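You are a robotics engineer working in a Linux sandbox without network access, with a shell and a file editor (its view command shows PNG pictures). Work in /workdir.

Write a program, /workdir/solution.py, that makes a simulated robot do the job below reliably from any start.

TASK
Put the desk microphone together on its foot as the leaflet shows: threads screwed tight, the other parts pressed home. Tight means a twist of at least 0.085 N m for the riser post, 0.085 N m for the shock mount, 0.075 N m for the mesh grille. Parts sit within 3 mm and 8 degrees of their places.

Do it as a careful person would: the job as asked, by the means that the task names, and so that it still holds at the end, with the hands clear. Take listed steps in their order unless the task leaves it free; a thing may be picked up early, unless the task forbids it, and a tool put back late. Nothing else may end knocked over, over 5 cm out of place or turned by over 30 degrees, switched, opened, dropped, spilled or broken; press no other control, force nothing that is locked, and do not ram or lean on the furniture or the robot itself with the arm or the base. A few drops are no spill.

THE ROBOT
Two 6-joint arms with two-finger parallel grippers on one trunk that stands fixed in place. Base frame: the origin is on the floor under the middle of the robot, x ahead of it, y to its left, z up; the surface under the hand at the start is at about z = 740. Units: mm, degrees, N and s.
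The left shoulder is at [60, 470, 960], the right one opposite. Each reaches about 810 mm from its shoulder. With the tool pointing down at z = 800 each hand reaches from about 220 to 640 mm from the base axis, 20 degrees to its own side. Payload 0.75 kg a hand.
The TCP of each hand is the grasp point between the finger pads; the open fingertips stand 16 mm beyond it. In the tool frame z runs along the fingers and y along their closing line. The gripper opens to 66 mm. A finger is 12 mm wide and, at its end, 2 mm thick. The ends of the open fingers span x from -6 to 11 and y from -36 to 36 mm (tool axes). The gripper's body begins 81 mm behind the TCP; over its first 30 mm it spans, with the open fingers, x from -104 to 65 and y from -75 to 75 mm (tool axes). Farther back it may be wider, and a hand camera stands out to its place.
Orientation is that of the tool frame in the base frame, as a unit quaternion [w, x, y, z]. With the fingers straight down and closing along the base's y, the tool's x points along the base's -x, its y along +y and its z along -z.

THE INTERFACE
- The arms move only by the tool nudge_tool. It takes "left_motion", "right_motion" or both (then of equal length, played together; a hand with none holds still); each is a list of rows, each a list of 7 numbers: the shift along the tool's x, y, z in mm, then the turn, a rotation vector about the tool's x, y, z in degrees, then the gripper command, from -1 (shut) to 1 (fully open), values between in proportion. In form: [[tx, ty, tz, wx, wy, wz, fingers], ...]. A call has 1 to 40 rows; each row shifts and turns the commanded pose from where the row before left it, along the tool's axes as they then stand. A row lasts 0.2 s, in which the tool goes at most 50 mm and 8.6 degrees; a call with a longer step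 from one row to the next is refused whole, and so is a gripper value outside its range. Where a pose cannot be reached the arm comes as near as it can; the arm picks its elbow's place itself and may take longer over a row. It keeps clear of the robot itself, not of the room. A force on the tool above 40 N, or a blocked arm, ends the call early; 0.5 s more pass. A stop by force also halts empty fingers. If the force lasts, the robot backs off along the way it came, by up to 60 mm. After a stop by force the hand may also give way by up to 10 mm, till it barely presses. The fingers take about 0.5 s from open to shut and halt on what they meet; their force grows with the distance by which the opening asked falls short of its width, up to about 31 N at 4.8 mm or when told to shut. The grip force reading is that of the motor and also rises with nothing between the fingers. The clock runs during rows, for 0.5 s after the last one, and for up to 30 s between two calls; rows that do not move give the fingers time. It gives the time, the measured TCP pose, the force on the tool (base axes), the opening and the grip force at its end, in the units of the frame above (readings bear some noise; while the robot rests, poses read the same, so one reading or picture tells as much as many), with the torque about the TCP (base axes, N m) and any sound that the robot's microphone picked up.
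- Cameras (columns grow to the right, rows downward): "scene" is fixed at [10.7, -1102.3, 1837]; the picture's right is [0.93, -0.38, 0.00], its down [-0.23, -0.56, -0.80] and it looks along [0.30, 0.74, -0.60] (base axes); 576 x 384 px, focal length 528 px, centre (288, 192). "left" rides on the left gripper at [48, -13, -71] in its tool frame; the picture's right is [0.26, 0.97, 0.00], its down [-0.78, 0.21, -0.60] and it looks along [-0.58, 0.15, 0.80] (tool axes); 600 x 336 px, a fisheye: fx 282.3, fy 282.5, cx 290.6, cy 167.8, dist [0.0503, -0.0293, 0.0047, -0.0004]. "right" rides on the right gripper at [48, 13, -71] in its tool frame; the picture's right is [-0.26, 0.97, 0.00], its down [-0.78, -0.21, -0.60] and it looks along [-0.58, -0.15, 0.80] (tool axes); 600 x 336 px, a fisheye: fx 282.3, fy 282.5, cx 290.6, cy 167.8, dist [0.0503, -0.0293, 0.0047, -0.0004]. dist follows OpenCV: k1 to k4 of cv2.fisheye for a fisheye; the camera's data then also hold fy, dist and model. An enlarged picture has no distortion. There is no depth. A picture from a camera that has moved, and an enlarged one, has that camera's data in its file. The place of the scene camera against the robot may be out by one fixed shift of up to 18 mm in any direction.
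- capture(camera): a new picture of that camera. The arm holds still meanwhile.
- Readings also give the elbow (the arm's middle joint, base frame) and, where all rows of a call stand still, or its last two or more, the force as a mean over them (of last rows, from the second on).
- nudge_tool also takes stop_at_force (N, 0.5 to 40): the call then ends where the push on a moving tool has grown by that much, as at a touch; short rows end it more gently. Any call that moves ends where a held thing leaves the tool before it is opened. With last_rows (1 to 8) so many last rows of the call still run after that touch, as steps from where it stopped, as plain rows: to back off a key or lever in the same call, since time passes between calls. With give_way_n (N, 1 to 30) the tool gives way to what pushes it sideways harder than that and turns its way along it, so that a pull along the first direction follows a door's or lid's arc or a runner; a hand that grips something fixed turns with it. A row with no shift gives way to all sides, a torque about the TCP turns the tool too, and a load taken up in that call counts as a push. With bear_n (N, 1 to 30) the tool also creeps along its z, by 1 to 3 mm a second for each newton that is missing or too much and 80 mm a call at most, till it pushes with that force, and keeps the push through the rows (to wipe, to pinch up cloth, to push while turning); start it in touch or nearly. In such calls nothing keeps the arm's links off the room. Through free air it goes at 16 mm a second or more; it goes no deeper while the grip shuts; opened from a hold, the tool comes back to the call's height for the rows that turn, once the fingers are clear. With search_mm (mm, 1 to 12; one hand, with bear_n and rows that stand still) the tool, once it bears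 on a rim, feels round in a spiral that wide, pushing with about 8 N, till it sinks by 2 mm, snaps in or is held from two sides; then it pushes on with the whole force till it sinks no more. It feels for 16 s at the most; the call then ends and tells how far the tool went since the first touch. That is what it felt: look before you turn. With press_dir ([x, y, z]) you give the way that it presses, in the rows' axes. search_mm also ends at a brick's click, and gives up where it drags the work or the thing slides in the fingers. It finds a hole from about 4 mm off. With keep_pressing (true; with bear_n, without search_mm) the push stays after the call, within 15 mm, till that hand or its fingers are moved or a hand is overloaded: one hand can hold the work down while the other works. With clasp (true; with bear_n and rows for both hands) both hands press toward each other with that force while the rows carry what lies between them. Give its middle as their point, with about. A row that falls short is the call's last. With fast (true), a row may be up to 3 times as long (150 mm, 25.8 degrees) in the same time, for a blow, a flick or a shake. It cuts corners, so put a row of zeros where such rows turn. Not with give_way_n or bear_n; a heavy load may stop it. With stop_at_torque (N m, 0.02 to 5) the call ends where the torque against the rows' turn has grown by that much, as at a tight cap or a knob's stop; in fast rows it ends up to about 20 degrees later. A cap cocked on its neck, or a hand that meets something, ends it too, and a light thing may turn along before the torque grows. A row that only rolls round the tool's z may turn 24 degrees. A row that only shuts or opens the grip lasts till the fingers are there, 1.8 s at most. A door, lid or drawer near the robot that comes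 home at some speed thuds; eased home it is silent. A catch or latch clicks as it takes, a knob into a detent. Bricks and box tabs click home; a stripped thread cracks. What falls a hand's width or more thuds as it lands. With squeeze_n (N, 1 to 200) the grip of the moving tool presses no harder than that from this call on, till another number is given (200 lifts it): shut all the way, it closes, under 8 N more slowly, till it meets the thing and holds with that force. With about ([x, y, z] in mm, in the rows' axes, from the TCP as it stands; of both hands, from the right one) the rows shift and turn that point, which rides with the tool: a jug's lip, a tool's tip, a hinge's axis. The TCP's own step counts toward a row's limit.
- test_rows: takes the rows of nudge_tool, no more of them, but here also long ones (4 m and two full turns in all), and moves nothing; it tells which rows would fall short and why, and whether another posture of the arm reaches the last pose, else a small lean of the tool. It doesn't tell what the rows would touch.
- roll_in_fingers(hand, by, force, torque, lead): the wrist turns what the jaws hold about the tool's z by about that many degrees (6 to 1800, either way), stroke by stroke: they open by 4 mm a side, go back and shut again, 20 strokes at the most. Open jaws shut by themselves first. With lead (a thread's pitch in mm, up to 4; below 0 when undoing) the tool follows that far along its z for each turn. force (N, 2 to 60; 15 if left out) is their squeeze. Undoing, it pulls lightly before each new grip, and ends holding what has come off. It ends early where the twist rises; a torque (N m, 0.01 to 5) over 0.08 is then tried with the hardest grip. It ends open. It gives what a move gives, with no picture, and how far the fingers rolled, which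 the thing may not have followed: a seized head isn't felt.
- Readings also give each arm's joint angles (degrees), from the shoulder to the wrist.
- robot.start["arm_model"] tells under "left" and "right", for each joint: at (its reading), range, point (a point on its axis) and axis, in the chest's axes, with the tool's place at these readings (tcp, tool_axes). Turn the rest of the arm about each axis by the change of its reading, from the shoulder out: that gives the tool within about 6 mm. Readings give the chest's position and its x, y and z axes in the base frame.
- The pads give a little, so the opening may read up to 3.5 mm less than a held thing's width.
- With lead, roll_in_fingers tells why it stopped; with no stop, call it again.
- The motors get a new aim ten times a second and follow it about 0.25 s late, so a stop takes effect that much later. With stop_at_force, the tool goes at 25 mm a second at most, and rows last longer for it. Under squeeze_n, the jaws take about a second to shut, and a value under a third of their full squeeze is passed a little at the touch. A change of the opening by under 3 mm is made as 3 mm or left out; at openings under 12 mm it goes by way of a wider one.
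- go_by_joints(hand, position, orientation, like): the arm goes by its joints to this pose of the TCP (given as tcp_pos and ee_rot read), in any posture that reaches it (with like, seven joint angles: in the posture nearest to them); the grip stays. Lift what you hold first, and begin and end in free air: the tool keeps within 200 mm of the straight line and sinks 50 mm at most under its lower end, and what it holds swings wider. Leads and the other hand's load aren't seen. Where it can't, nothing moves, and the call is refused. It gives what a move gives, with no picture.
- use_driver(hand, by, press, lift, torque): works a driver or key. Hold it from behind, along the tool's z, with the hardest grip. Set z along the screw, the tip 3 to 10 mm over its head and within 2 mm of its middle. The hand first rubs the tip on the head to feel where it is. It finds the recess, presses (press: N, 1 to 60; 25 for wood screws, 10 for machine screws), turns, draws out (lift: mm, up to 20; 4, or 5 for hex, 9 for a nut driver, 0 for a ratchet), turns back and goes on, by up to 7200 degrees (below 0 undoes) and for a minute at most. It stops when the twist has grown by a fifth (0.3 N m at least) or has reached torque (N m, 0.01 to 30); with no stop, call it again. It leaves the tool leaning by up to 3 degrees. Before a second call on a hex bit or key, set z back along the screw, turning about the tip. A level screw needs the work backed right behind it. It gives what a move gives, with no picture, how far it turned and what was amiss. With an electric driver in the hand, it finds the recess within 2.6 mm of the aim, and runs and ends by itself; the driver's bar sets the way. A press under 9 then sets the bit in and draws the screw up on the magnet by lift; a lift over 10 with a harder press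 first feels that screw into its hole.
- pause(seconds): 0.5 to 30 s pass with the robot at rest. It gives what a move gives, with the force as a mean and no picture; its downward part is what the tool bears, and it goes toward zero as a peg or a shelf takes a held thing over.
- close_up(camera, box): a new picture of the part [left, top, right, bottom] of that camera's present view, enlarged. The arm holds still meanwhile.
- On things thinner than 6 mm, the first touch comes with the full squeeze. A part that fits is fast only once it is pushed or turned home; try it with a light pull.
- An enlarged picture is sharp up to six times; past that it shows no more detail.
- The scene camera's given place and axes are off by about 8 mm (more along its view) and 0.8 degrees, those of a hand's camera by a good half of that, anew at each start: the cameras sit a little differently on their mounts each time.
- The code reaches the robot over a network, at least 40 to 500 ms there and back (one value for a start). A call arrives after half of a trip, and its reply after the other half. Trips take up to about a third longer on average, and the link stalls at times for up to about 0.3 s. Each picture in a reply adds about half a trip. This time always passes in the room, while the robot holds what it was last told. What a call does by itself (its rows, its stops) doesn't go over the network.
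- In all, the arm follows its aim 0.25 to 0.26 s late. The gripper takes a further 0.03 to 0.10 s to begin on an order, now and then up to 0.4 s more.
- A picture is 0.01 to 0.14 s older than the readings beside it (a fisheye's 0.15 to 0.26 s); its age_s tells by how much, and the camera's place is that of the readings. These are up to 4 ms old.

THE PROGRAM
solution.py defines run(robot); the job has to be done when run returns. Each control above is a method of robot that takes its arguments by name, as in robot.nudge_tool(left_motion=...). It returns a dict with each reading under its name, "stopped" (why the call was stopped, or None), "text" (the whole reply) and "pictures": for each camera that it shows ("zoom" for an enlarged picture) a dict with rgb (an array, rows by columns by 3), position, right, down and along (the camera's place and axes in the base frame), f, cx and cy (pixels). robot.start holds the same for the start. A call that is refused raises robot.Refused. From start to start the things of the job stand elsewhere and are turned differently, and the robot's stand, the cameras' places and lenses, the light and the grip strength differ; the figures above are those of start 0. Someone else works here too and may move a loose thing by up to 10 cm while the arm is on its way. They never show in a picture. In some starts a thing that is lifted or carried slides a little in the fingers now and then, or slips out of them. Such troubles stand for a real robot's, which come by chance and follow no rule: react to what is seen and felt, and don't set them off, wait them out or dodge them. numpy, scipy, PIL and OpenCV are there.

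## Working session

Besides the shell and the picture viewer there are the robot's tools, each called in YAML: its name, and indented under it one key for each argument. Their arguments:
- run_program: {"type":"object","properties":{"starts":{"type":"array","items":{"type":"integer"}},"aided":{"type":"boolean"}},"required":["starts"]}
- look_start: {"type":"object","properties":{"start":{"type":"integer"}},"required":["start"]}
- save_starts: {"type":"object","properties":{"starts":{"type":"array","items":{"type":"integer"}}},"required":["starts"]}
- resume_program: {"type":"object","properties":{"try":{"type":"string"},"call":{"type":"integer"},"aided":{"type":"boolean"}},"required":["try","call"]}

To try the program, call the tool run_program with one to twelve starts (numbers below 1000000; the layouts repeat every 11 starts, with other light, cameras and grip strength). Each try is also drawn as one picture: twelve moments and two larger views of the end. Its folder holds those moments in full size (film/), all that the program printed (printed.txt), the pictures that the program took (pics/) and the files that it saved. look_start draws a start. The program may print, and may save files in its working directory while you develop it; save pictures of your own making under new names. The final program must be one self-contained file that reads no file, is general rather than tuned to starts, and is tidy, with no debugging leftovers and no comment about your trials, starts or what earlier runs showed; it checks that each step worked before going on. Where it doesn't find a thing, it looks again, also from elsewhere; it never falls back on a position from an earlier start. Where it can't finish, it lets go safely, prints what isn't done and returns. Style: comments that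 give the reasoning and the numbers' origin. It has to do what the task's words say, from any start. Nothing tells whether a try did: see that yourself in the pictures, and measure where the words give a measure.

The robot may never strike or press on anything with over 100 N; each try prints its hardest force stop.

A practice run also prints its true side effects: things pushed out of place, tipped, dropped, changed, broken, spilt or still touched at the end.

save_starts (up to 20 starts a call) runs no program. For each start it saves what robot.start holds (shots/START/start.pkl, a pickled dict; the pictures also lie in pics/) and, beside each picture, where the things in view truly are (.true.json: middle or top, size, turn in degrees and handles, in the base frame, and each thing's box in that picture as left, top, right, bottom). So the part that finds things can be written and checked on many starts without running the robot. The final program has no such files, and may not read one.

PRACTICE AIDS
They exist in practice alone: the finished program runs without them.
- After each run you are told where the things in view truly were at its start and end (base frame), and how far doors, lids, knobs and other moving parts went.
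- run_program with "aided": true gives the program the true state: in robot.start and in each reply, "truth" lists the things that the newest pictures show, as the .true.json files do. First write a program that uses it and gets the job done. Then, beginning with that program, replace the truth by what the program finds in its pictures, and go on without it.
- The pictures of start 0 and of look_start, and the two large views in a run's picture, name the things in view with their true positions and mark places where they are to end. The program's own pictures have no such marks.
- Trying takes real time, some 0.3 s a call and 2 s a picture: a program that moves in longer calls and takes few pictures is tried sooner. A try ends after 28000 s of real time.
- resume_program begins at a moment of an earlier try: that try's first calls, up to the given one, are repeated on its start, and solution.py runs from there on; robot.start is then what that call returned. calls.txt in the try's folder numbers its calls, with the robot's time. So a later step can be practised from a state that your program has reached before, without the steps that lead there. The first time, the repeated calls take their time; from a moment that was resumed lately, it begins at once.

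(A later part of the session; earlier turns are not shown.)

```bash
cd /workdir; tail -n 20 runs/013*/dbg.txt | grep -v '^$' | cut -c1-170
```

```text
==> runs/013_start11/dbg.txt <==
rough [572.  60. 748.] [572.  60. 748.] [565.0, 70.0, 750.0]
left 8 8 [562.27  66.33 747.69] [ 0.   -0.13  0.27  0.78 -0.29  4.14]
right 8 8 [563.16  78.16 747.89] [ 0.   -0.13  0.19  2.2  -1.64 -1.13]
board [566.73  73.4  748.  ] [array([-0.  ,  1.46,  0.31]), array([ 0.  , -1.46,  0.11])]
==> runs/013_start12/dbg.txt <==
rough [564.  60. 748.] [564.  60. 748.] [565.0, 70.0, 750.0]
left 8 8 [571.28  66.9  747.68] [ 0.    0.12 -0.19  0.72 -2.05 -0.13]
right 8 5 [541.66  94.59 748.59] [ 0.   -0.13 -0.38  7.22  1.24  1.12]
board [567.84  66.87 748.  ] [array([0.  , 4.29, 0.32]), array([-0.  , -4.29, -0.59])]
==> runs/013_start13/dbg.txt <==
rough [580.  52. 748.] [584.  52. 748.] [565.0, 70.0, 750.0]
left 8 8 [555.37  57.5  747.98] [ 0.   -0.35  0.55  3.28 -0.2   0.95]
right 8 7 [574.62  63.37 747.54] [ 0.    0.15  0.14 -2.15 -1.52  1.06]
board [566.11  71.1  748.  ] [array([0.  , 0.35, 0.02]), array([ 0.  , -0.35,  0.46])]
==> runs/013_start14/dbg.txt <==
rough [512. 124. 748.] [512. 124. 748.] [515.0, 126.0, 750.0]
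left 8 8 [503.28 118.2  748.58] [ 0.    0.07 -0.38  2.23  3.03  0.26]
right 8 8 [521.75 119.68 749.05] [ 0.   -0.11  0.06 -1.64 -0.79 -0.04]
board [510.1  127.79 748.  ] [array([-0.  ,  0.82, -0.58]), array([-0.  , -0.82, -1.05])]
==> runs/013_start15/dbg.txt <==
rough [556.  -4. 748.] [556.  -4. 748.] [565.0, -30.0, 750.0]
left 8 8 [558.1  -29.67 747.58] [ 0.   -0.21  0.38 -0.29  1.7   0.4 ]
right 8 8 [564.66 -37.8  749.14] [ 0.    0.14 -0.27 -2.08  1.53  3.15]
board [559.32 -30.05 748.  ] [array([-0.  , -1.59,  0.42]), array([-0.  ,  1.59, -1.14])]
==> runs/013_start16/dbg.txt <==
rough [584.  76. 748.] [584.  76. 748.] [565.0, 70.0, 750.0]
left 8 7 [554.18  61.27 748.05] [ 0.   -0.06 -0.08  2.63  1.71  4.98]
right 8 8 [564.93  66.18 747.83] [ 0.   -0.09  0.24 -0.94  0.75 -1.24]
board [559.35  69.49 748.  ] [array([ 0.  ,  1.89, -0.05]), array([ 0.  , -1.89,  0.17])]
==> runs/013_start17/dbg.txt <==
rough [572. -60. 748.] [572. -60. 748.] [574.0, -57.0, 750.0]
left 8 8 [558.61 -66.12 748.43] [ 0.   -0.05 -0.11  2.6   2.77 -0.22]
right 8 8 [573.15 -56.85 748.08] [ 0.   -0.2   0.3   0.42 -0.42  2.81]
board [569.52 -54.07 748.  ] [array([ 0.  ,  1.7 , -0.43]), array([-0.  , -1.7 , -0.08])]
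==> runs/013_start18/dbg.txt <==
rough [564.  52. 748.] [564.  52. 748.] [565.0, 70.0, 750.0]
left 8 8 [568.83  73.99 748.19] [ 0.    0.06 -0.05 -1.14 -0.29 -2.54]
right 8 6 [557.52  80.47 748.76] [ 0.   -0.17 -0.23  3.17 -0.09  0.14]
board [565.86  71.5  748.  ] [array([ 0.  ,  1.32, -0.19]), array([ 0.  , -1.32, -0.76])]
==> runs/013_start19/dbg.txt <==
rough [524. 140. 748.] [524. 140. 748.] [515.0, 120.0, 750.0]
left 8 8 [515.75 119.86 747.92] [ 0.    0.02 -0.11  0.08 -0.14 -4.95]
right 8 8 [509.07 128.31 748.19] [ 0.    0.1  -0.28  2.62 -0.39  1.98]
board [516.7  121.81 748.  ] [array([0.  , 0.7 , 0.08]), array([-0.  , -0.7 , -0.19])]
==> runs/013_start20/dbg.txt <==
rough [556. -28. 748.] [552. -28. 748.] [565.0, -30.0, 750.0]
left 8 8 [571.98 -15.61 747.7 ] [ 0.   -0.06  0.42 -4.2   0.59  0.79]
right 8 7 [554.83 -21.85 747.87] [ 0.   -0.13  0.13  2.59  1.18  3.23]
board [560.02 -27.78 748.  ] [array([0.  , 0.14, 0.3 ]), array([-0.  , -0.14,  0.13])]
==> runs/013_start21/dbg.txt <==
rough [576. -28. 748.] None [569.0, -28.0, 750.0]
left 8 8 [552.57 -43.64 748.47] [ 0.    0.05 -0.35  4.62  1.78  2.91]
right 8 8 [568.75 -23.25 748.12] [ 0.    0.32 -0.63  1.31 -0.26 -0.54]
board [568.09 -25.39 748.  ] [array([ 0.  ,  2.9 , -0.47]), array([ 0.  , -2.9 , -0.12])]
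```

```bash
cd /workdir && ls -la . src dev && cat build.sh && wc -l src/* dev/* && nproc && free -g
```

```text
.:
total 4268
drwxr-xr-x 10 agent agent    4096 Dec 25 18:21 .
drwxr-xr-x 22 root  root     4096 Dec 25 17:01 ..
drwxr-xr-x  2 agent agent    4096 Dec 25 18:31 __pycache__
-rwxr-xr-x  1 agent agent     150 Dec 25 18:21 build.sh
drwxr-xr-x  2 agent agent    4096 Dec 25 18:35 cal
drwxr-xr-x  2 agent agent    4096 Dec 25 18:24 dev
-rw-r--r--  1 agent agent  798258 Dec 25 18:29 m.png
-rw-r--r--  1 agent agent 3454440 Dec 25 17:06 m_scene.png
-rw-r--r--  1 agent agent     556 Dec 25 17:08 mont.py
drwxr-xr-x  2 agent agent    4096 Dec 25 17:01 pics
drwxr-xr-x 30 agent agent    4096 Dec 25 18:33 runs
drwxr-xr-x 13 agent agent    4096 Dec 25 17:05 shots
-rw-r--r--  1 agent agent     691 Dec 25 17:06 showtruth.py
-rw-r--r--  1 agent agent   60249 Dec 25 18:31 solution.py
drwxr-xr-x  2 agent agent    4096 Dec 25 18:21 src
drwxr-xr-x  3 agent agent    4096 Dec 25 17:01 start0

dev:
total 88
drwxr-xr-x  2 agent agent 4096 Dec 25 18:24 .
drwxr-xr-x 10 agent agent 4096 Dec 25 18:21 ..
-rw-r--r--  1 agent agent  428 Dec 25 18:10 cached.py
-rw-r--r--  1 agent agent 1474 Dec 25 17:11 e1.py
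-rw-r--r--  1 agent agent 1434 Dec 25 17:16 e2.py
-rw-r--r--  1 agent agent 2339 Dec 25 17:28 e3.py
-rw-r--r--  1 agent agent 3097 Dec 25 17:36 e4.py
-rw-r--r--  1 agent agent 3106 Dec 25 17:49 e5.py
-rw-r--r--  1 agent agent 1035 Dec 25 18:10 e6.py
-rw-r--r--  1 agent agent 4326 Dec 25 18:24 e7.py
-rw-r--r--  1 agent agent 4800 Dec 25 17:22 grid0.py
-rw-r--r--  1 agent agent 1876 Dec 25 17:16 kin0.py
-rw-r--r--  1 agent agent 1957 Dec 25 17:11 lib0.py
-rw-r--r--  1 agent agent 1361 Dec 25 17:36 log.py
-rw-r--r--  1 agent agent 2323 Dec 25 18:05 m1.py
-rw-r--r--  1 agent agent 2484 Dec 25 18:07 m2.py
-rw-r--r--  1 agent agent  536 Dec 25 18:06 m3.py
-rw-r--r--  1 agent agent  590 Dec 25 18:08 m4.py
-rw-r--r--  1 agent agent 3695 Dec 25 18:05 util.py
-rw-r--r--  1 agent agent 1748 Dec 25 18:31 x.py

src:
total 72
drwxr-xr-x  2 agent agent  4096 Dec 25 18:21 .
drwxr-xr-x 10 agent agent  4096 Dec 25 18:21 ..
-rw-r--r--  1 agent agent  2158 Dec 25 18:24 a_head.py
-rw-r--r--  1 agent agent 13905 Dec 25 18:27 b_arm.py
-rw-r--r--  1 agent agent 12780 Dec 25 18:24 c_board.py
-rw-r--r--  1 agent agent  6724 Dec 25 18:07 d_shapes.py
-rw-r--r--  1 agent agent  3797 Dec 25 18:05 e_fit.py
-rw-r--r--  1 agent agent  2750 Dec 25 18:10 f_parts.py
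-rw-r--r--  1 agent agent 10250 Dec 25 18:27 h_plan.py
#!/bin/bash
# build.sh dev-files...
cd /workdir; for f in src/*.py "$@"; do cat $f; echo; echo; done > solution.py; python3 -m py_compile solution.py
   88 src/a_head.py
  265 src/b_arm.py
  244 src/c_board.py
  126 src/d_shapes.py
   62 src/e_fit.py
   38 src/f_parts.py
  191 src/h_plan.py
    9 dev/cached.py
   25 dev/e1.py
   28 dev/e2.py
   31 dev/e3.py
   50 dev/e4.py
   57 dev/e5.py
   18 dev/e6.py
   58 dev/e7.py
   79 dev/grid0.py
   32 dev/kin0.py
   37 dev/lib0.py
   29 dev/log.py
   35 dev/m1.py
   38 dev/m2.py
    9 dev/m3.py
    9 dev/m4.py
   66 dev/util.py
   28 dev/x.py
 1652 total
2
               total        used        free      shared  buff/cache   available
Mem:               3           0           3           0           0           3
Swap:              0           0           0
```

```bash
cd /workdir && cat src/a_head.py src/b_arm.py
```

```text
"""Puts the desk microphone together on its foot.

Units are mm, degrees, N and s. Poses are (position, rotation matrix) in the base frame.
"""
import collections
import itertools

import cv2
import numpy as np
from scipy import ndimage
from scipy.optimize import least_squares
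from scipy.spatial.transform import Rotation

X, Y, UP = np.eye(3)
TOOL_DOWN = np.diag([-1.0, 1.0, -1.0])
TABLE_Z = 740.0                    # given; the calibration ties the hands to it through the board


class Trouble(Exception):
    """A step did not work out; it may be tried again after a new look."""


def norm(v):
    return np.linalg.norm(v, axis=-1)


def unit(v):
    v = np.asarray(v, float)
    return v / np.maximum(norm(v), 1e-9)[..., None]


def turn(vector):
    """Rotation matrix of a rotation vector in degrees."""
    x, y, z = np.radians(vector)
    a = np.sqrt(x * x + y * y + z * z) + 1e-12
    K = np.array([[0, -z, y], [z, 0, -x], [-y, x, 0]]) / a
    return np.eye(3) + np.sin(a) * K + (1 - np.cos(a)) * K @ K


def turn_of(R):
    return np.degrees(Rotation.from_matrix(R).as_rotvec())


def about_y(degrees):
    c, s = np.cos(np.radians(degrees)), np.sin(np.radians(degrees))
    return np.array([[c, 0, s], [0, 1, 0], [-s, 0, c]])


def about_z(degrees):
    c, s = np.cos(np.radians(degrees)), np.sin(np.radians(degrees))
    return np.array([[c, -s, 0], [s, c, 0], [0, 0, 1]])


def angle_between(a, b):
    return np.degrees(np.arccos(np.clip(unit(a) @ unit(b), -1, 1)))


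def bearing(v):
    return np.degrees(np.arctan2(v[1], v[0]))


def swing(a, b):
    """The shortest rotation that takes direction a to direction b."""
    axis = np.cross(a, b)
    if norm(axis) < 1e-9:
        axis = np.cross(a, X if abs(a[0]) < 0.9 else Y)
    return turn(unit(axis) * angle_between(a, b))


def frame(z, y):
    """Axes with this z and with y as near to the given one as may be."""
    z = unit(z)
    y = unit(y - z * (y @ z))
    return np.stack([np.cross(y, z), y, z], 1)


def compose(a, b):
    return a[0] + a[1] @ b[0], a[1] @ b[1]


def inverse(a):
    return -a[1].T @ a[0], a[1].T


def shifted(pose, by):
    return pose[0] + by, pose[1]


# ---------------------------------------------------------------------------------------------
# The arms
# ---------------------------------------------------------------------------------------------

# Link lengths and joint ranges as robot.start["arm_model"] gives them, less its idle third joint.
UPPER_ARM = np.array([59.55, 0.0, 300.0])
FOREARM, HAND = 300.0, 199.7
JOINT_LOW = np.array([-175.0, -104, 2, -175, -105, -175])
JOINT_HIGH = np.array([175.0, 70, 178, 175, 126, 175])
STRAIGHT_ELBOW = 11.2              # the elbow's reading with the arm at full stretch

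# How the soft joints behave, measured on this kind of arm: a joint moves only once its aim is
# FRICTION degrees ahead, and it yields by GIVE degrees for each N m that weight or a push puts on it.
FRICTION = np.array([0.17, 1.12, 0.22, 0.12, 0.2, 0.25])
GIVE = np.array([0.15, 0.16, 0.09, 0.9, 0.7, 0.9])
LINK_WEIGHTS = np.array([9.3, 3.8, 4.8, 8.3])      # N: upper arm, forearm, wrist, gripper

OPEN = 66.0                        # widest opening of the fingers

# A finger, measured with the other hand's camera: at each z of the tool, its span in x, and how
# far its inner and outer faces lie outside the pad.
FINGER = np.array([(16, -3, 9, 0, 2), (0, -7, 13, 0, 9), (-20, -14, 17, 0, 17), (-40, -21, 24, 0, 24),
                   (-58, -27, 35, 6, 28), (-80, -22, 24, 8, 28)], float)


def fingers(opening, grown=0.0):
    """Points on the edges of the two fingers in the tool frame, closer together toward the tips."""
    z = np.array([16, 12, 8, 4, 0, -5, -10, -16, -23, -31, -40, -49, -58, -69, -80.0])
    low, high, inner, outer = (np.interp(-z, -FINGER[:, 0], column) for column in FINGER[:, 1:].T)
    one = np.vstack([np.stack([x, opening / 2 + y, z + grown * (z == 16)], 1)
                     for x in (low - grown, (low + high) / 2, high + grown) for y in (inner - grown, outer + grown)])
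    return one, one * [1, -1, 1]


class Arm:
    """One arm, moved in true coordinates: its readings are corrected by calibrated offsets,
    and its aims lead the wanted path by the joints' sag and friction."""

    def __init__(self, robot, side):
        self.robot, self.side = robot, side
        self.sign = 1 if side == "right" else -1
        model = robot.start["arm_model"][side]
        self.shoulder = np.add(model["point"][1], np.round(robot.start["chest position"]))
        self.offset = np.zeros(6)          # true joint angles less their readings
        self.shift = np.zeros(3)           # true shoulder less the given one
        picture = robot.start["pictures"][side]
        self.given_mount = compose(inverse(self.forward(np.delete(model["at"], 2), given=True)),
                                   camera_pose(picture))
        self.mount = self.given_mount      # the camera in the tool frame
        self.lean = np.zeros(6)            # which way each joint last strained against its friction
        self.trim = np.zeros(6)            # what the model of sag and friction leaves unexplained
        self.load = 0.0                    # weight of the thing held
        self.opening = OPEN
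        self.aim = None                    # the commanded pose, once it is known
        self.take(robot.start)

    def chain(self, q, given=False):
        """Tool pose, and a point on and the direction of each joint's axis."""
        s = self.sign
        shoulder = self.shoulder if given else self.shoulder + self.shift
        waist = about_z(s * q[0])
        upper = waist @ about_y(q[1])
        elbow = shoulder + upper @ UPPER_ARM
        fore = upper @ about_y(q[2])
        wrist = elbow + FOREARM * fore[:, 2]
        rolled = fore @ about_z(s * q[3])
        R = rolled @ about_y(q[4]) @ about_z(s * q[5])
        points = np.array([shoulder, shoulder, elbow, wrist, wrist, wrist])
        axes = np.array([s * UP, waist[:, 1], waist[:, 1], s * fore[:, 2], rolled[:, 1], s * R[:, 2]])
        return (wrist + HAND * R[:, 2], R), points, axes

    def forward(self, q, given=False):
        return self.chain(q, given)[0]

    def jacobian(self, q, point=(0, 0, 0)):
        """Shift of a point of the tool (mm) and turn of the tool (degrees) per degree of each joint."""
        (p, R), points, axes = self.chain(q)
        return np.vstack([np.radians(np.cross(axes, p + R @ point - points)).T, axes.T])

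    def postures(self, pose, spare=4.0):
        """The true joint angles, elbow up, that reach a pose and keep clear of the joints' ends."""
        p, R = pose
        wrist = p - HAND * R[:, 2] - self.shoulder - self.shift
        a, d = norm(UPPER_ARM), norm(wrist)
        if not 150 < d < a + FOREARM - 2.5:      # the last 2.5 mm of stretch take 10 degrees of elbow
            return []
        heading = bearing(wrist)
        slope = np.degrees(np.arctan2(norm(wrist[:2]), wrist[2]))
        upper = slope - np.degrees(np.arccos((a * a + d * d - FOREARM ** 2) / (2 * a * d)))
        fore = slope + np.degrees(np.arccos((FOREARM ** 2 + d * d - a * a) / (2 * FOREARM * d)))
        M = (about_z(heading) @ about_y(fore)).T @ R
        found = []
        for k in (1, -1):
            q = np.array([self.sign * heading, upper - STRAIGHT_ELBOW, fore - upper + STRAIGHT_ELBOW,
                          self.sign * bearing(k * M[:, 2]), k * np.degrees(np.arccos(np.clip(M[2, 2], -1, 1))),
                          self.sign * bearing([-k * M[2, 0], k * M[2, 1]])])
            if np.all(q - self.offset > JOINT_LOW + spare) and np.all(q - self.offset < JOINT_HIGH - spare):
                found.append(q)
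        return found

    def nearest(self, pose, q):
        found = self.postures(pose)
        return min(found, key=lambda other: np.abs(other - q).max()) if found else None

    def read_joints(self, q, pose):
        """Joint readings are rounded to 0.1 degrees; the pose read with them sharpens them."""
        p, R = self.forward(q, given=True)
        weight = np.r_[[1 / 0.06] * 3, [1 / 0.05] * 3]
        A = np.vstack([self.jacobian(q) * weight[:, None], np.eye(6) / 0.05])
        b = np.r_[np.r_[pose[0] - p, turn_of(pose[1] @ R.T)] * weight, np.zeros(6)]
        return q + np.linalg.lstsq(A, b, rcond=None)[0]

    def take(self, reply):
        """Keeps the readings of a reply."""
        get = lambda name: reply[f"{self.side}_{name}"]
        w, x, y, z = get("ee_rot")
        pose = np.array(get("tcp_pos")), Rotation.from_quat([x, y, z, w]).as_matrix()
        self.reading = self.read_joints(np.delete(get("joint angles"), 2), pose)
        self.force = np.array(reply.get(f"{self.side}_mean force", get("force")))
        self.torque = np.array(get("ft_torque"))
        self.width = get("gripper_width")
        return reply

    @property
    def q(self):
        return self.reading + self.offset

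    @property
    def pose(self):
        return self.forward(self.q)

    def aim_for(self, q, push=(0, 0, 0)):
        """The commanded pose that brings the joints to q, or holds them there pushing with a force."""
        (p, R), points, axes = self.chain(q)
        shoulder, elbow, wrist = points[1:4]
        places = np.array([0.3 * shoulder + 0.7 * elbow, 0.65 * elbow + 0.35 * wrist,
                           0.13 * elbow + 0.87 * wrist, wrist + R @ [-12, 0, 73], p])
        forces = np.r_[LINK_WEIGHTS, self.load][:, None] * UP
        forces[-1] += push
        torque = [axes[j] @ np.cross(places[first:] - points[j], forces[first:]).sum(0) / 1000
                  for j, first in enumerate((0, 0, 1, 2, 3, 3))]
        aim = q - self.offset + GIVE * torque + FRICTION * self.lean + self.trim
        aim[2] = max(aim[2], STRAIGHT_ELBOW + 4)
        return self.forward(aim, given=True)

    def send(self, aims, **options):
        """Plays commanded poses, one a row, and more rows where a step would be too long."""
        rows = []
        fingers = 2 * self.opening / OPEN - 1
        for p, R in aims:
            spin = turn_of(self.aim[1].T @ R)
            n = int(max(norm(p - self.aim[0]) / 48, norm(spin) / 8.4)) + 1
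            for k in range(n):
                axes = self.aim[1] @ turn(spin * k / n)
                rows.append([float(v) for v in (*axes.T @ (p - self.aim[0]) / n, *spin / n, fingers)])
            self.aim = p, R
        for first in range(0, len(rows), 40):
            reply = self.take(self.robot.nudge_tool(**{f"{self.side}_motion": rows[first:first + 40]}, **options))
            if reply["stopped"] or "out of reach" in reply["text"]:
                self.lose_aim()
                raise Trouble(f"the {self.side} arm was stopped: {reply['stopped'] or 'out of reach'}")
        return reply

    def lose_aim(self):
        """After a stop or a built-in motion the robot aims to hold the arm where it stands."""
        self.lean, self.trim = np.zeros(6), np.zeros(6)
        self.aim = self.aim_for(self.q)

    def follow(self, path, free=True, rest=1, push=(0, 0, 0)):
        """Follows true joint angles, one set a row. In free air what is missed at the end trims
        later aims; in touch with something it must not, or the push would build up."""
        aims, last = [], self.q
        for i, q in enumerate(path):
            lean = np.where(np.abs(q - last) > 0.035, np.sign(q - last), self.lean)
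            if i == 0 and np.any(lean != self.lean):
                self.lean = lean                  # a row of its own takes up the friction
                aims.append(self.aim_for(last, push))
            self.lean = lean
            self.trim *= np.exp(-np.abs(q - last) / 20)      # a trim holds only nearby
            aims.append(self.aim_for(q, push))
            last = q
        reply = self.send(aims + aims[-1:] * rest)
        if free:
            self.trim = np.clip(self.trim + 0.6 * (last - self.q), -1.5, 1.5)      # the rest is chance
        return reply

    def line(self, goal, step=20.0, spin=6.0, start=None):
        """Joint angles along a straight line to a pose, or None where it can't be followed."""
        q = self.q if start is None else start
        p, R = self.forward(q)
        rotation = turn_of(R.T @ goal[1])
        n = int(max(norm(goal[0] - p) / step, norm(rotation) / spin)) + 1
        path = []
        for k in np.arange(1, n + 1) / n:
            after = self.nearest((p + k * (goal[0] - p), R @ turn(k * rotation)), q)
            if after is None or np.abs(after - q).max() > 20:      # a jump: the wrist would flip
                return None
            path.append(after)
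            q = after
        return path

    def move(self, goal, step=20.0, **options):
        path = self.line(goal, step)
        if path is None:
            raise Trouble(f"the {self.side} arm can't go straight to {goal[0].round()}")
        return self.follow(path, **options)

    def settle(self, goal, point=(0, 0, 0), within=1.0, tries=8):
        """Brings a point of the tool to where it would be at the goal, level more exactly than in
        height. Elbow and wrist move in jerks of 1 to 3 mm, so it takes some tries to land near."""
        wanted = self.nearest(goal, self.q)
        for _ in range(tries):
            p, R = self.pose
            miss = goal[0] + goal[1] @ point - p - R @ point
            if wanted is None or norm(miss[:2]) < within and abs(miss[2]) < 2 * within and norm(turn_of(goal[1] @ R.T)) < 1.5:
                break
            step = wanted - self.q
            step[np.abs(step) < [0, 0.15, 0, 0.5, 0.5, 0.7]] = 0      # near enough, if the others make up for it
            J = self.jacobian(self.q, point)[:2]
            step[[0, 2]] += np.linalg.solve(J[:, [0, 2]].T @ J[:, [0, 2]] + np.eye(2), J[:, [0, 2]].T @ (miss[:2] - J @ step))
            self.follow([self.q + step])
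        p, R = self.pose
        return goal[0] + goal[1] @ point - p - R @ point

    def jump(self, q):
        """Goes by the joints through free air, which also fixes the commanded pose anew."""
        self.lean, self.trim = np.sign(np.round(q - self.q)), np.zeros(6)
        p, R = self.aim_for(q)
        x, y, z, w = Rotation.from_matrix(R).as_quat()
        try:
            reply = self.robot.go_by_joints(hand=self.side, position=p.tolist(),
                                            orientation=[float(v) for v in (w, x, y, z)],
                                            like=np.insert(q - self.offset, 2, 0).tolist())
        except self.robot.Refused as refusal:
            raise Trouble(f"the {self.side} arm can't change its posture: {refusal}")
        self.aim = p, R
        if self.take(reply)["stopped"]:
            self.lose_aim()
            raise Trouble(f"the {self.side} arm was stopped: {reply['stopped']}")

    def wait(self, rows=2):
        return self.send([self.aim] * rows)

    def grip(self, opening, **options):
        self.opening = float(np.clip(opening, 0, OPEN))
        self.send([self.aim] * 3, **options)
        return self.width

    def look(self, at=None, radius=60.0):
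        """An enlarged picture, of what lies within a radius of a point or else of the view's middle."""
        box = [132, 0, 468, 336]
        if at is not None:
            lens = self.robot.start["pictures"][self.side]
            p, R = compose(self.pose, self.mount)
            ray = R.T @ (at - p)
            off_axis = np.radians(angle_between(ray, UP))      # near enough the fisheye's image height
            middle = [lens["cx"], lens["cy"]] + lens["f"] * off_axis * unit(ray[:2])
            half = np.clip(lens["f"] * np.arctan(radius / norm(ray)), 45, 168)
            u, v = np.clip(middle, half, [600 - half, 336 - half])
            box = [int(u - half), int(v - half), int(u + half), int(v + half)]
        picture = self.robot.close_up(camera=self.side, box=box)["pictures"]["zoom"]
        self.reading = self.read_joints(self.reading, compose(camera_pose(picture), inverse(self.given_mount)))
        return View(picture, compose(self.pose, self.mount), self)
```

```bash
cd /workdir && cat src/c_board.py src/d_shapes.py
```

```text
# ---------------------------------------------------------------------------------------------
# Pictures, the board, and the calibration of the arms on its grid
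# ---------------------------------------------------------------------------------------------

# The project board as measured in pictures: 250 x 500 mm, 8 mm thick, with a 20 mm grid drawn
# from its middle. Its own frame lies in the middle of its top, with y along the long side.
BOARD_HALF = np.array([125.0, 250.0])
BOARD_Z = TABLE_Z + 8
CELL = 20.0


def camera_pose(picture):
    u, _, v = np.linalg.svd(np.stack([picture["right"], picture["down"], picture["along"]], 1))
    return np.array(picture["position"], float), u @ v


class View:
    """A picture without distortion and the pose of its camera."""

    def __init__(self, picture, pose, arm=None):
        self.rgb, self.f, self.pose, self.arm = picture["rgb"], picture["f"], pose, arm
        self.centre = np.array([picture["cx"], picture["cy"]]) - 0.5
        self.size = np.array(self.rgb.shape[1::-1])
        self.log = np.log(self.rgb.astype(np.float32) + 8)      # in logs, light and shade only add
        self.blurs = {}
        self.hidden = np.zeros(self.rgb.shape[:2], np.uint8)      # behind the hand's own fingers
        if arm:
            self.reading = arm.reading
            for finger in fingers(arm.width, grown=2.5):
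                finger = finger[((finger - arm.mount[0]) @ arm.mount[1])[:, 2] > 8]
                self.hide(self.project(finger, arm.mount))

    def hide(self, pixels):
        cv2.fillConvexPoly(self.hidden, cv2.convexHull(np.clip(pixels, -2e4, 2e4).astype(np.int32)), 1)

    def project(self, points, pose=None):
        p, R = pose or self.pose
        local = (points - p) @ R
        return local[..., :2] / np.maximum(local[..., 2:], 1e-3) * self.f + self.centre

    def rays(self, pixels):
        """Directions of pixels in the camera's axes."""
        return np.concatenate([(pixels - self.centre) / self.f, np.ones(pixels.shape[:-1] + (1,))], -1)

    def shows(self, pixels, border=2):
        return np.all((pixels >= border) & (pixels <= self.size - 1 - border), -1)

    def free(self, pixels):
        return self.shows(pixels, 4) & (self.sample(self.hidden, pixels) == 0)

    def blurred(self, step):
        """The picture in logs, fit to be read at steps of so many pixels."""
        level = int(np.round(np.log2(step)))
        if level not in self.blurs:
            self.blurs[level] = cv2.GaussianBlur(self.log, (0, 0), 0.7 * 2 ** level)
        return self.blurs[level]

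    def sample(self, image, pixels):
        """Nearest values of an image; pixels outside take the border's."""
        u, v = np.moveaxis(np.clip(pixels + 0.5, 0, self.size - 1).astype(int), -1, 0)
        return image[v, u]


def outline_votes(view, camera, places):
    """For each place of the board's middle (camera in the board's axes), along how much of its
    outline the picture turns from the greyish board to the yellower wood."""
    smooth = cv2.GaussianBlur(view.log, (0, 0), 1.2)
    yellow = np.where(smooth.mean(-1) > np.log(55), smooth[..., 0] - smooth[..., 2], np.nan)
    points, outward = [], []
    for axis, side in itertools.product((0, 1), (-1, 1)):
        for along in np.arange(4 - BOARD_HALF[1 - axis], BOARD_HALF[1 - axis], 8):
            outward.append(side * np.eye(3)[axis])
            points.append(outward[-1] * BOARD_HALF[axis] + along * np.eye(3)[1 - axis])
    inside, outside = (view.project(places[:, None] + points + by * np.array(outward), camera) for by in (-4, 4))
    step = view.sample(yellow, outside) - view.sample(yellow, inside)
    return ((step > 0.1) & (step < 0.7) & view.shows(inside) & view.shows(outside)).sum(1)


def find_board(view):
    """The board's pose in a picture of the scene camera, as good as that camera's: some 3 cm."""
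    places = np.array([[x, y, BOARD_Z] for x in range(380, 760, 4) for y in range(-300, 300, 8)])
    best = 0, None
    for yaw in range(-12, 13, 3):
        R = about_z(yaw)
        votes = outline_votes(view, compose(inverse((np.zeros(3), R)), view.pose), places @ R)
        if votes.max() > best[0]:
            best = votes.max(), (places[votes.argmax()], R)
    return best[1] if best[0] >= 40 else None      # a fifth of the outline


def grid_points(view, camera):
    """Rays to points on the grid's faint lines, which coordinate each line fixes, and weights."""
    fine = 0.5
    x, y = np.meshgrid(*(np.arange(-half - 40, half + 40, fine) for half in BOARD_HALF), indexing="ij")
    plane = np.stack([x, y, 0 * x], -1)
    pixels = view.project(plane, camera).astype(np.float32)
    sharp = view.f * camera[0][2] / ((plane - camera[0]) ** 2).sum(-1) > 0.55      # pixels per mm
    grey = view.log.mean(-1)
    soft = cv2.GaussianBlur(view.log, (0, 0), 1.5)
    clutter = ((ndimage.gaussian_gradient_magnitude(grey, 1.6) > 0.022) | (soft.mean(-1) < np.log(60))
               | (soft[..., 0] - soft[..., 2] < 0.05))          # edges, dark things, grey things
    clutter = ndimage.maximum_filter(clutter, 7)
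    usable = ndimage.minimum_filter(view.shows(pixels) & sharp & ~view.sample(clutter, pixels), 7)
    flat = cv2.remap(grey, pixels, None, cv2.INTER_LINEAR)
    found = []
    for axis in (0, 1):
        # Lines are few grey levels above the grain, so they are smoothed along their length.
        ridge = -ndimage.gaussian_filter(flat, np.roll([1.3, 5], axis), order=np.roll([2, 0], axis))
        before, after = np.roll(ridge, 1, axis), np.roll(ridge, -1, axis)
        crest = usable & (ridge > 0.0012) & (ridge >= ndimage.maximum_filter1d(ridge, 21, axis))
        crest &= np.indices(crest.shape)[1 - axis] % 8 == 0
        exact = (before - after)[crest] / (2 * (before + after - 2 * ridge)[crest] - 1e-9) * fine
        rays = view.rays(view.project(plane[crest] + exact[:, None] * np.eye(3)[axis], camera))
        found.append((rays, np.full(len(rays), axis), np.minimum(ridge[crest] / 0.004, 1)))
    return [np.concatenate(column) for column in zip(*found)]


def fit_grid(view, camera):
    """The camera's pose in the board's frame, up to whole cells, from a guess that may be 8 degrees
    out: the fit starts on a clear patch of grid and grows from it. None without enough grid."""
    rays, axis, weight = grid_points(view, camera)
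    if len(rays) < 150:
        return None

    def on_board(change):
        p, directions = camera[0] + change[3:], rays @ (turn(change[:3]) @ camera[1]).T
        return (p - directions * (p[2] / directions[:, 2])[:, None])[:, :2]

    def across(change):
        return on_board(change)[np.arange(len(rays)), axis]

    spots = on_board(np.zeros(6))
    seeds = spots[::max(1, len(spots) // 150)]
    near = np.exp(-0.5 * (norm(seeds[:, None] - spots) / 22) ** 2)
    phase = weight * np.exp(2j * np.pi * across(np.zeros(6)) / CELL)
    waves = np.stack([near[:, axis == k] @ phase[axis == k] for k in (0, 1)], 1)
    promise = np.abs(waves).prod(1)
    prior = np.diag(1 / np.array([4, 4, 4, 30, 30, 10.0]) ** 2)
    best = 0, None
    for _ in range(3):
        seed = promise.argmax()
        promise *= norm(seeds - seeds[seed]) > 50
        first = np.r_[0, 0, 0, -np.angle(waves[seed]) * CELL / (2 * np.pi), 0]
        change = first.copy()
        for radius, limit in np.repeat([(25, 4.5), (30, 3), (40, 3), (55, 2.3), (75, 2.3), (100, 2.3), (140, 1.8),
                                        (200, 1.5), (300, 1.5), (600, 1), (600, 0.75)], 2, 0):
            now = across(change)
            J = np.stack([(across(change + 0.01 * e) - now) / 0.01 for e in np.eye(6)], 1)
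            miss = (now + CELL / 2) % CELL - CELL / 2
            w = weight * (norm(spots - seeds[seed]) < radius) * np.maximum(0, 1 - (miss / limit) ** 2) ** 2 / 0.09
            change -= np.linalg.solve(J.T @ (J * w[:, None]) + prior, J.T @ (w * miss) + prior @ (change - first))
        count = min(((np.abs(miss) < 0.4) & (axis == k)).sum() for k in (0, 1))
        if count > best[0]:
            best = count, (camera[0] + change[3:], turn(change[:3]) @ camera[1])
    return best[1] if best[0] >= 70 else None


def calibrate(arm, views, board):
    """Fits the arm's joint offsets and its camera's mount to pictures of the grid.
    Returns the board's pose as this arm finds it, and how many pictures agree with the fit."""
    seen = [(view, fit_grid(view, compose(inverse(board), view.pose))) for view in views]
    seen = [(view, camera) for view, camera in seen if camera is not None]
    if len(seen) < 4:
        return board, 0
    # Offsets of joints 2 to 6 (the first one's goes into the board's pose), the mount's shift and
    # turn, the board's shift and turn; the spreads are those that the robot's description gives.
    spread = np.r_[[3.0] * 5, [4.0] * 3, [0.4] * 3, 50, 50, 1, 5]

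    def apply(x):
        arm.offset = np.r_[0, x[:5]]
        arm.mount = arm.given_mount[0] + x[5:8], arm.given_mount[1] @ turn(x[8:11])
        return board[0] + x[11:14], board[1] @ about_z(x[14])

    def misses(x):
        to_board = inverse(apply(x))
        rows = []
        for view, camera in seen:
            p, R = compose(to_board, compose(arm.forward(view.reading + arm.offset), arm.mount))
            rows.append(np.r_[p - camera[0], turn_of(R @ camera[1].T)])
        return np.array(rows)

    def solve(x, sideways):
        cells = np.round(misses(x)[:, :2] / CELL) * CELL
        scale = np.array([sideways, sideways, 0.4, 0.06, 0.06, 0.06])
        scaled = lambda x: ((misses(x) - np.pad(cells, ((0, 0), (0, 4)))) / scale).ravel()
        # Large misses count less and less, so that one bad picture does not spoil the rest.
        return least_squares(lambda x: np.r_[np.arcsinh(scaled(x)), x / spread], x, x_scale=spread).x

    # Tilt and height don't depend on which cell is which; they fix the offsets well enough to tell.
    x = solve(np.zeros(15), 1e4)
    phase = np.angle(np.exp(2j * np.pi * misses(x)[:, :2] / CELL).sum(0)) * CELL / (2 * np.pi)
    x[11:14] += apply(x)[1] @ np.r_[phase, 0]
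    x = solve(solve(x, 2.0), 0.4)
    miss = misses(x)
    miss[:, :2] = (miss[:, :2] + CELL / 2) % CELL - CELL / 2
    agreeing = ((norm(miss[:, :3]) < 1.5) & (norm(miss[:, 3:]) < 0.3)).sum()
    # The board's outline tells the whole cells.
    board = apply(x)
    cells = CELL * np.array([[i, j, 0] for i in range(-5, 6) for j in range(-5, 6)])
    votes = 0
    for view in views:
        view.pose = compose(arm.forward(view.reading + arm.offset), arm.mount)
        votes = votes + outline_votes(view, compose(inverse(board), view.pose), cells)
    return shifted(board, board[1] @ cells[votes.argmax()]), agreeing


def join_arms(arms, boards):
    """Each arm found the board in a frame of its own. Returns the one pose of the board that puts
    both shoulders where they are given, and turns and shifts the arms to agree with it."""
    left, right = (board[1].T @ (arm.shoulder - board[0]) for arm, board in zip(arms, boards))
    R = about_z(bearing(arms[0].shoulder - arms[1].shoulder) - bearing(left - right))
    p = (arms[0].shoulder + arms[1].shoulder - R @ (left + right)) / 2
    p[2] = BOARD_Z
    for arm, board, shoulder in zip(arms, boards, (left, right)):
        arm.offset[0] = arm.sign * bearing((R @ board[1].T)[:, 0])
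        arm.shift = p + R @ shoulder - arm.shoulder
    return p, R


PARKED = np.array([-10.0, -20, 110, 0, 85, 0])      # beside the work, hand down, over the table

# Where the hand's camera looks for calibration, and how: the spot on the board (y toward the arm's
# own side), the tool's lean away from the shoulder and across that way, and its roll. Offsets show
# only in postures that differ; together the views also cover the arm's half of the board.
SURVEY = [(-70, 190, 0, 0, 0), (20, 200, 25, -20, 50), (-20, 130, 10, 25, 110), (40, 60, 35, 10, 40),
          (-60, 20, 15, -25, -10), (30, 90, 30, -10, -60), (-60, 130, -5, 15, -110), (-40, 60, 20, 20, -30)]


def survey_postures(arm, board):
    for x, y, outward, across, roll in SURVEY:
        spot = board[0] + board[1] @ [x, -arm.sign * y, 0]
        away = about_z(bearing(spot - arm.shoulder))
        for more in (0, 10, 20, 30):
            R = away @ turn([arm.sign * across, -outward - more, 0]) @ about_z(arm.sign * roll) @ TOOL_DOWN
            sight = R @ arm.mount[1] @ unit([0, -0.25, 1])      # the free part of the picture
            # The TCP stays 150 mm over the board: well above the parts even with 35 mm of error.
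            height = 150 + (R @ arm.mount[0])[2]
            p = spot + sight * height / sight[2] - R @ arm.mount[0]
            q = arm.nearest((p, R), PARKED)
            if q is not None and p[0] < board[0][0] + 60:
                yield q
                break


# ---------------------------------------------------------------------------------------------
# Shapes. Each tells how far points are from it, its surface, and its lines as an eye sees them.
# ---------------------------------------------------------------------------------------------

def spaced(a, b, step):
    """Points spread evenly between a and b, off the ends."""
    n = max(1, int(round(norm(np.subtract(b, a)) / step)))
    return a + np.subtract(b, a) * (np.arange(n)[:, None] + 0.5) / n


def around(r, h, angles):
    return np.stack(np.broadcast_arrays(r * np.cos(angles), r * np.sin(angles), h), -1)


def whole_turn(r, step):
    return np.linspace(0, 2 * np.pi, max(6, int(2 * np.pi * r / step)), endpoint=False)


class Lathe:
    """A turned shape. Its profile runs from the bottom out and up to the top; a corner is
    (radius, height, whether it shows as a line, the material from there to the next)."""
    FINE, RIM = 0.25, 12.0           # mm: cell size and margin of the table of distances

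    def __init__(self, *profile, place=(np.zeros(3), np.eye(3))):
        self.place = place
        self.corners = np.array([corner[:2] for corner in profile], float)
        self.sharp = [corner[2] for corner in profile]
        self.materials = [corner[3] for corner in profile]
        self.low = np.array([-self.corners[:, 0].max(), self.corners[:, 1].min()]) - self.RIM
        self.high = self.corners.max(0) + self.RIM
        solid = np.zeros(((self.high - self.low) / self.FINE + 1).astype(int)[::-1], np.uint8)
        section = np.vstack([self.corners, self.corners[::-1] * [-1, 1]])
        cv2.fillPoly(solid, [np.round((section - self.low) / self.FINE).astype(np.int32)], 1)
        self.table = self.FINE * (ndimage.distance_transform_edt(1 - solid) - ndimage.distance_transform_edt(solid))

    def sides(self):
        for a, b, material in zip(self.corners, self.corners[1:], self.materials):
            yield a, b, unit([b[1] - a[1], a[0] - b[0]]), material

    def distance(self, points):
        x, y, h = np.moveaxis((points - self.place[0]) @ self.place[1], -1, 0)
        r = np.hypot(x, y)
        near_r, near_h = np.minimum(r, self.high[0]), np.clip(h, self.low[1], self.high[1])
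        return (self.table[((near_h - self.low[1]) / self.FINE).astype(int), ((near_r - self.low[0]) / self.FINE).astype(int)]
                + np.hypot(r - near_r, h - near_h))

    def surface(self, step):
        for a, b, normal, material in self.sides():
            for r, h in spaced(a, b, step):
                angles = whole_turn(r, step)
                yield (around(r, h, angles) @ self.place[1].T + self.place[0],
                       around(*normal, angles) @ self.place[1].T, material)

    def outline(self, eye, step):
        eye = (eye - self.place[0]) @ self.place[1]
        found = []
        sides = list(self.sides())
        for before, after, sharp in zip(sides, sides[1:], self.sharp[1:]):
            # A blunt corner shows only where one of its sides faces the eye and the other does not.
            r, h = after[0]
            angles = whole_turn(r, min(step, r / 2))
            points = around(r, h, angles)
            faces = [(around(*side[2], angles) * (eye - points)).sum(-1) > 0 for side in (before, after)]
            shows = (faces[0] | faces[1]) if sharp else (faces[0] != faces[1]) & (before[2] @ (after[1] - after[0]) < 0)
            found.append((points[shows], around(1, 0, angles[shows] + np.pi / 2)))
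        for a, b, (outward, upward), _ in sides:
            # A side's limbs lie where the line of sight grazes it.
            cosine = (a[0] * outward + upward * (a[1] - eye[2])) / (outward * norm(eye[:2]) + 1e-9)
            if outward > 0.2 and abs(cosine) < 1:
                for angle in np.arctan2(eye[1], eye[0]) + np.arccos(cosine) * np.array([-1, 1]):
                    points = around(*spaced(a, b, step).T, angle)
                    found.append((points, np.tile(around(*unit(b - a), angle), (len(points), 1))))
        points, along = (np.vstack(column) @ self.place[1].T for column in zip(*found))
        return points + self.place[0], along


class Box:
    """A box between two corners. Blunt edges show only in its outline."""

    def __init__(self, low, high, material, sharp=True):
        self.middle, self.half = np.add(low, high) / 2, np.subtract(high, low) / 2
        self.material, self.sharp = material, sharp

    def distance(self, points):
        beyond = np.abs(points - self.middle) - self.half
        return norm(np.maximum(beyond, 0)) + np.minimum(beyond.max(-1), 0)

    def surface(self, step):
        for axis, side in itertools.product(range(3), (-1, 1)):
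            spans = [[side * half] if k == axis else spaced([-half], [half], step)[:, 0] for k, half in enumerate(self.half)]
            points = self.middle + np.array(list(itertools.product(*spans)))
            yield points, np.tile(side * np.eye(3)[axis], (len(points), 1)), self.material

    def outline(self, eye, step):
        found = [(np.zeros((0, 3)),) * 2]
        for axis, i, j in itertools.product(range(3), (-1, 1), (-1, 1)):
            faces = (np.roll([0, i, j], axis) * (eye - self.middle) > self.half).sum()
            if faces == 1 or faces == 2 and self.sharp:
                points = spaced(*(self.middle + self.half * np.roll([end, i, j], axis) for end in (-1, 1)), step / 2)
                found.append((points, np.tile(np.eye(3)[axis], (len(points), 1))))
        return tuple(np.vstack(column) for column in zip(*found))


class Shape:
    """Pieces joined into one rigid thing. Its frame lies in the middle of its lower end, z up."""

    def __init__(self, *pieces, step=3.0):
        self.pieces, self.step = pieces, step
        patches = [patch for piece in pieces for patch in piece.surface(step)]
        self.points, self.normals = (np.vstack([patch[k] for patch in patches]) for k in (0, 1))
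        self.materials = np.concatenate([[patch[2]] * len(patch[0]) for patch in patches])
        self.middle = np.array([0, 0, self.points[:, 2].max() / 2])
        self.radius = norm(self.points - self.middle).max()

    def distance(self, points):
        return np.min([piece.distance(points) for piece in self.pieces], 0)

    def seen(self, points, eye):
        """Which points the shape itself does not hide."""
        march = np.geomspace(1.2, 2 * self.radius, 36)[:, None, None]
        return self.distance(points + march * unit(eye - points)).min(0) > -0.5

    def outline(self, eye):
        points, along = (np.vstack(column) for column in zip(*(piece.outline(eye, self.step) for piece in self.pieces)))
        seen = self.seen(points, eye)
        return points[seen], along[seen]
```

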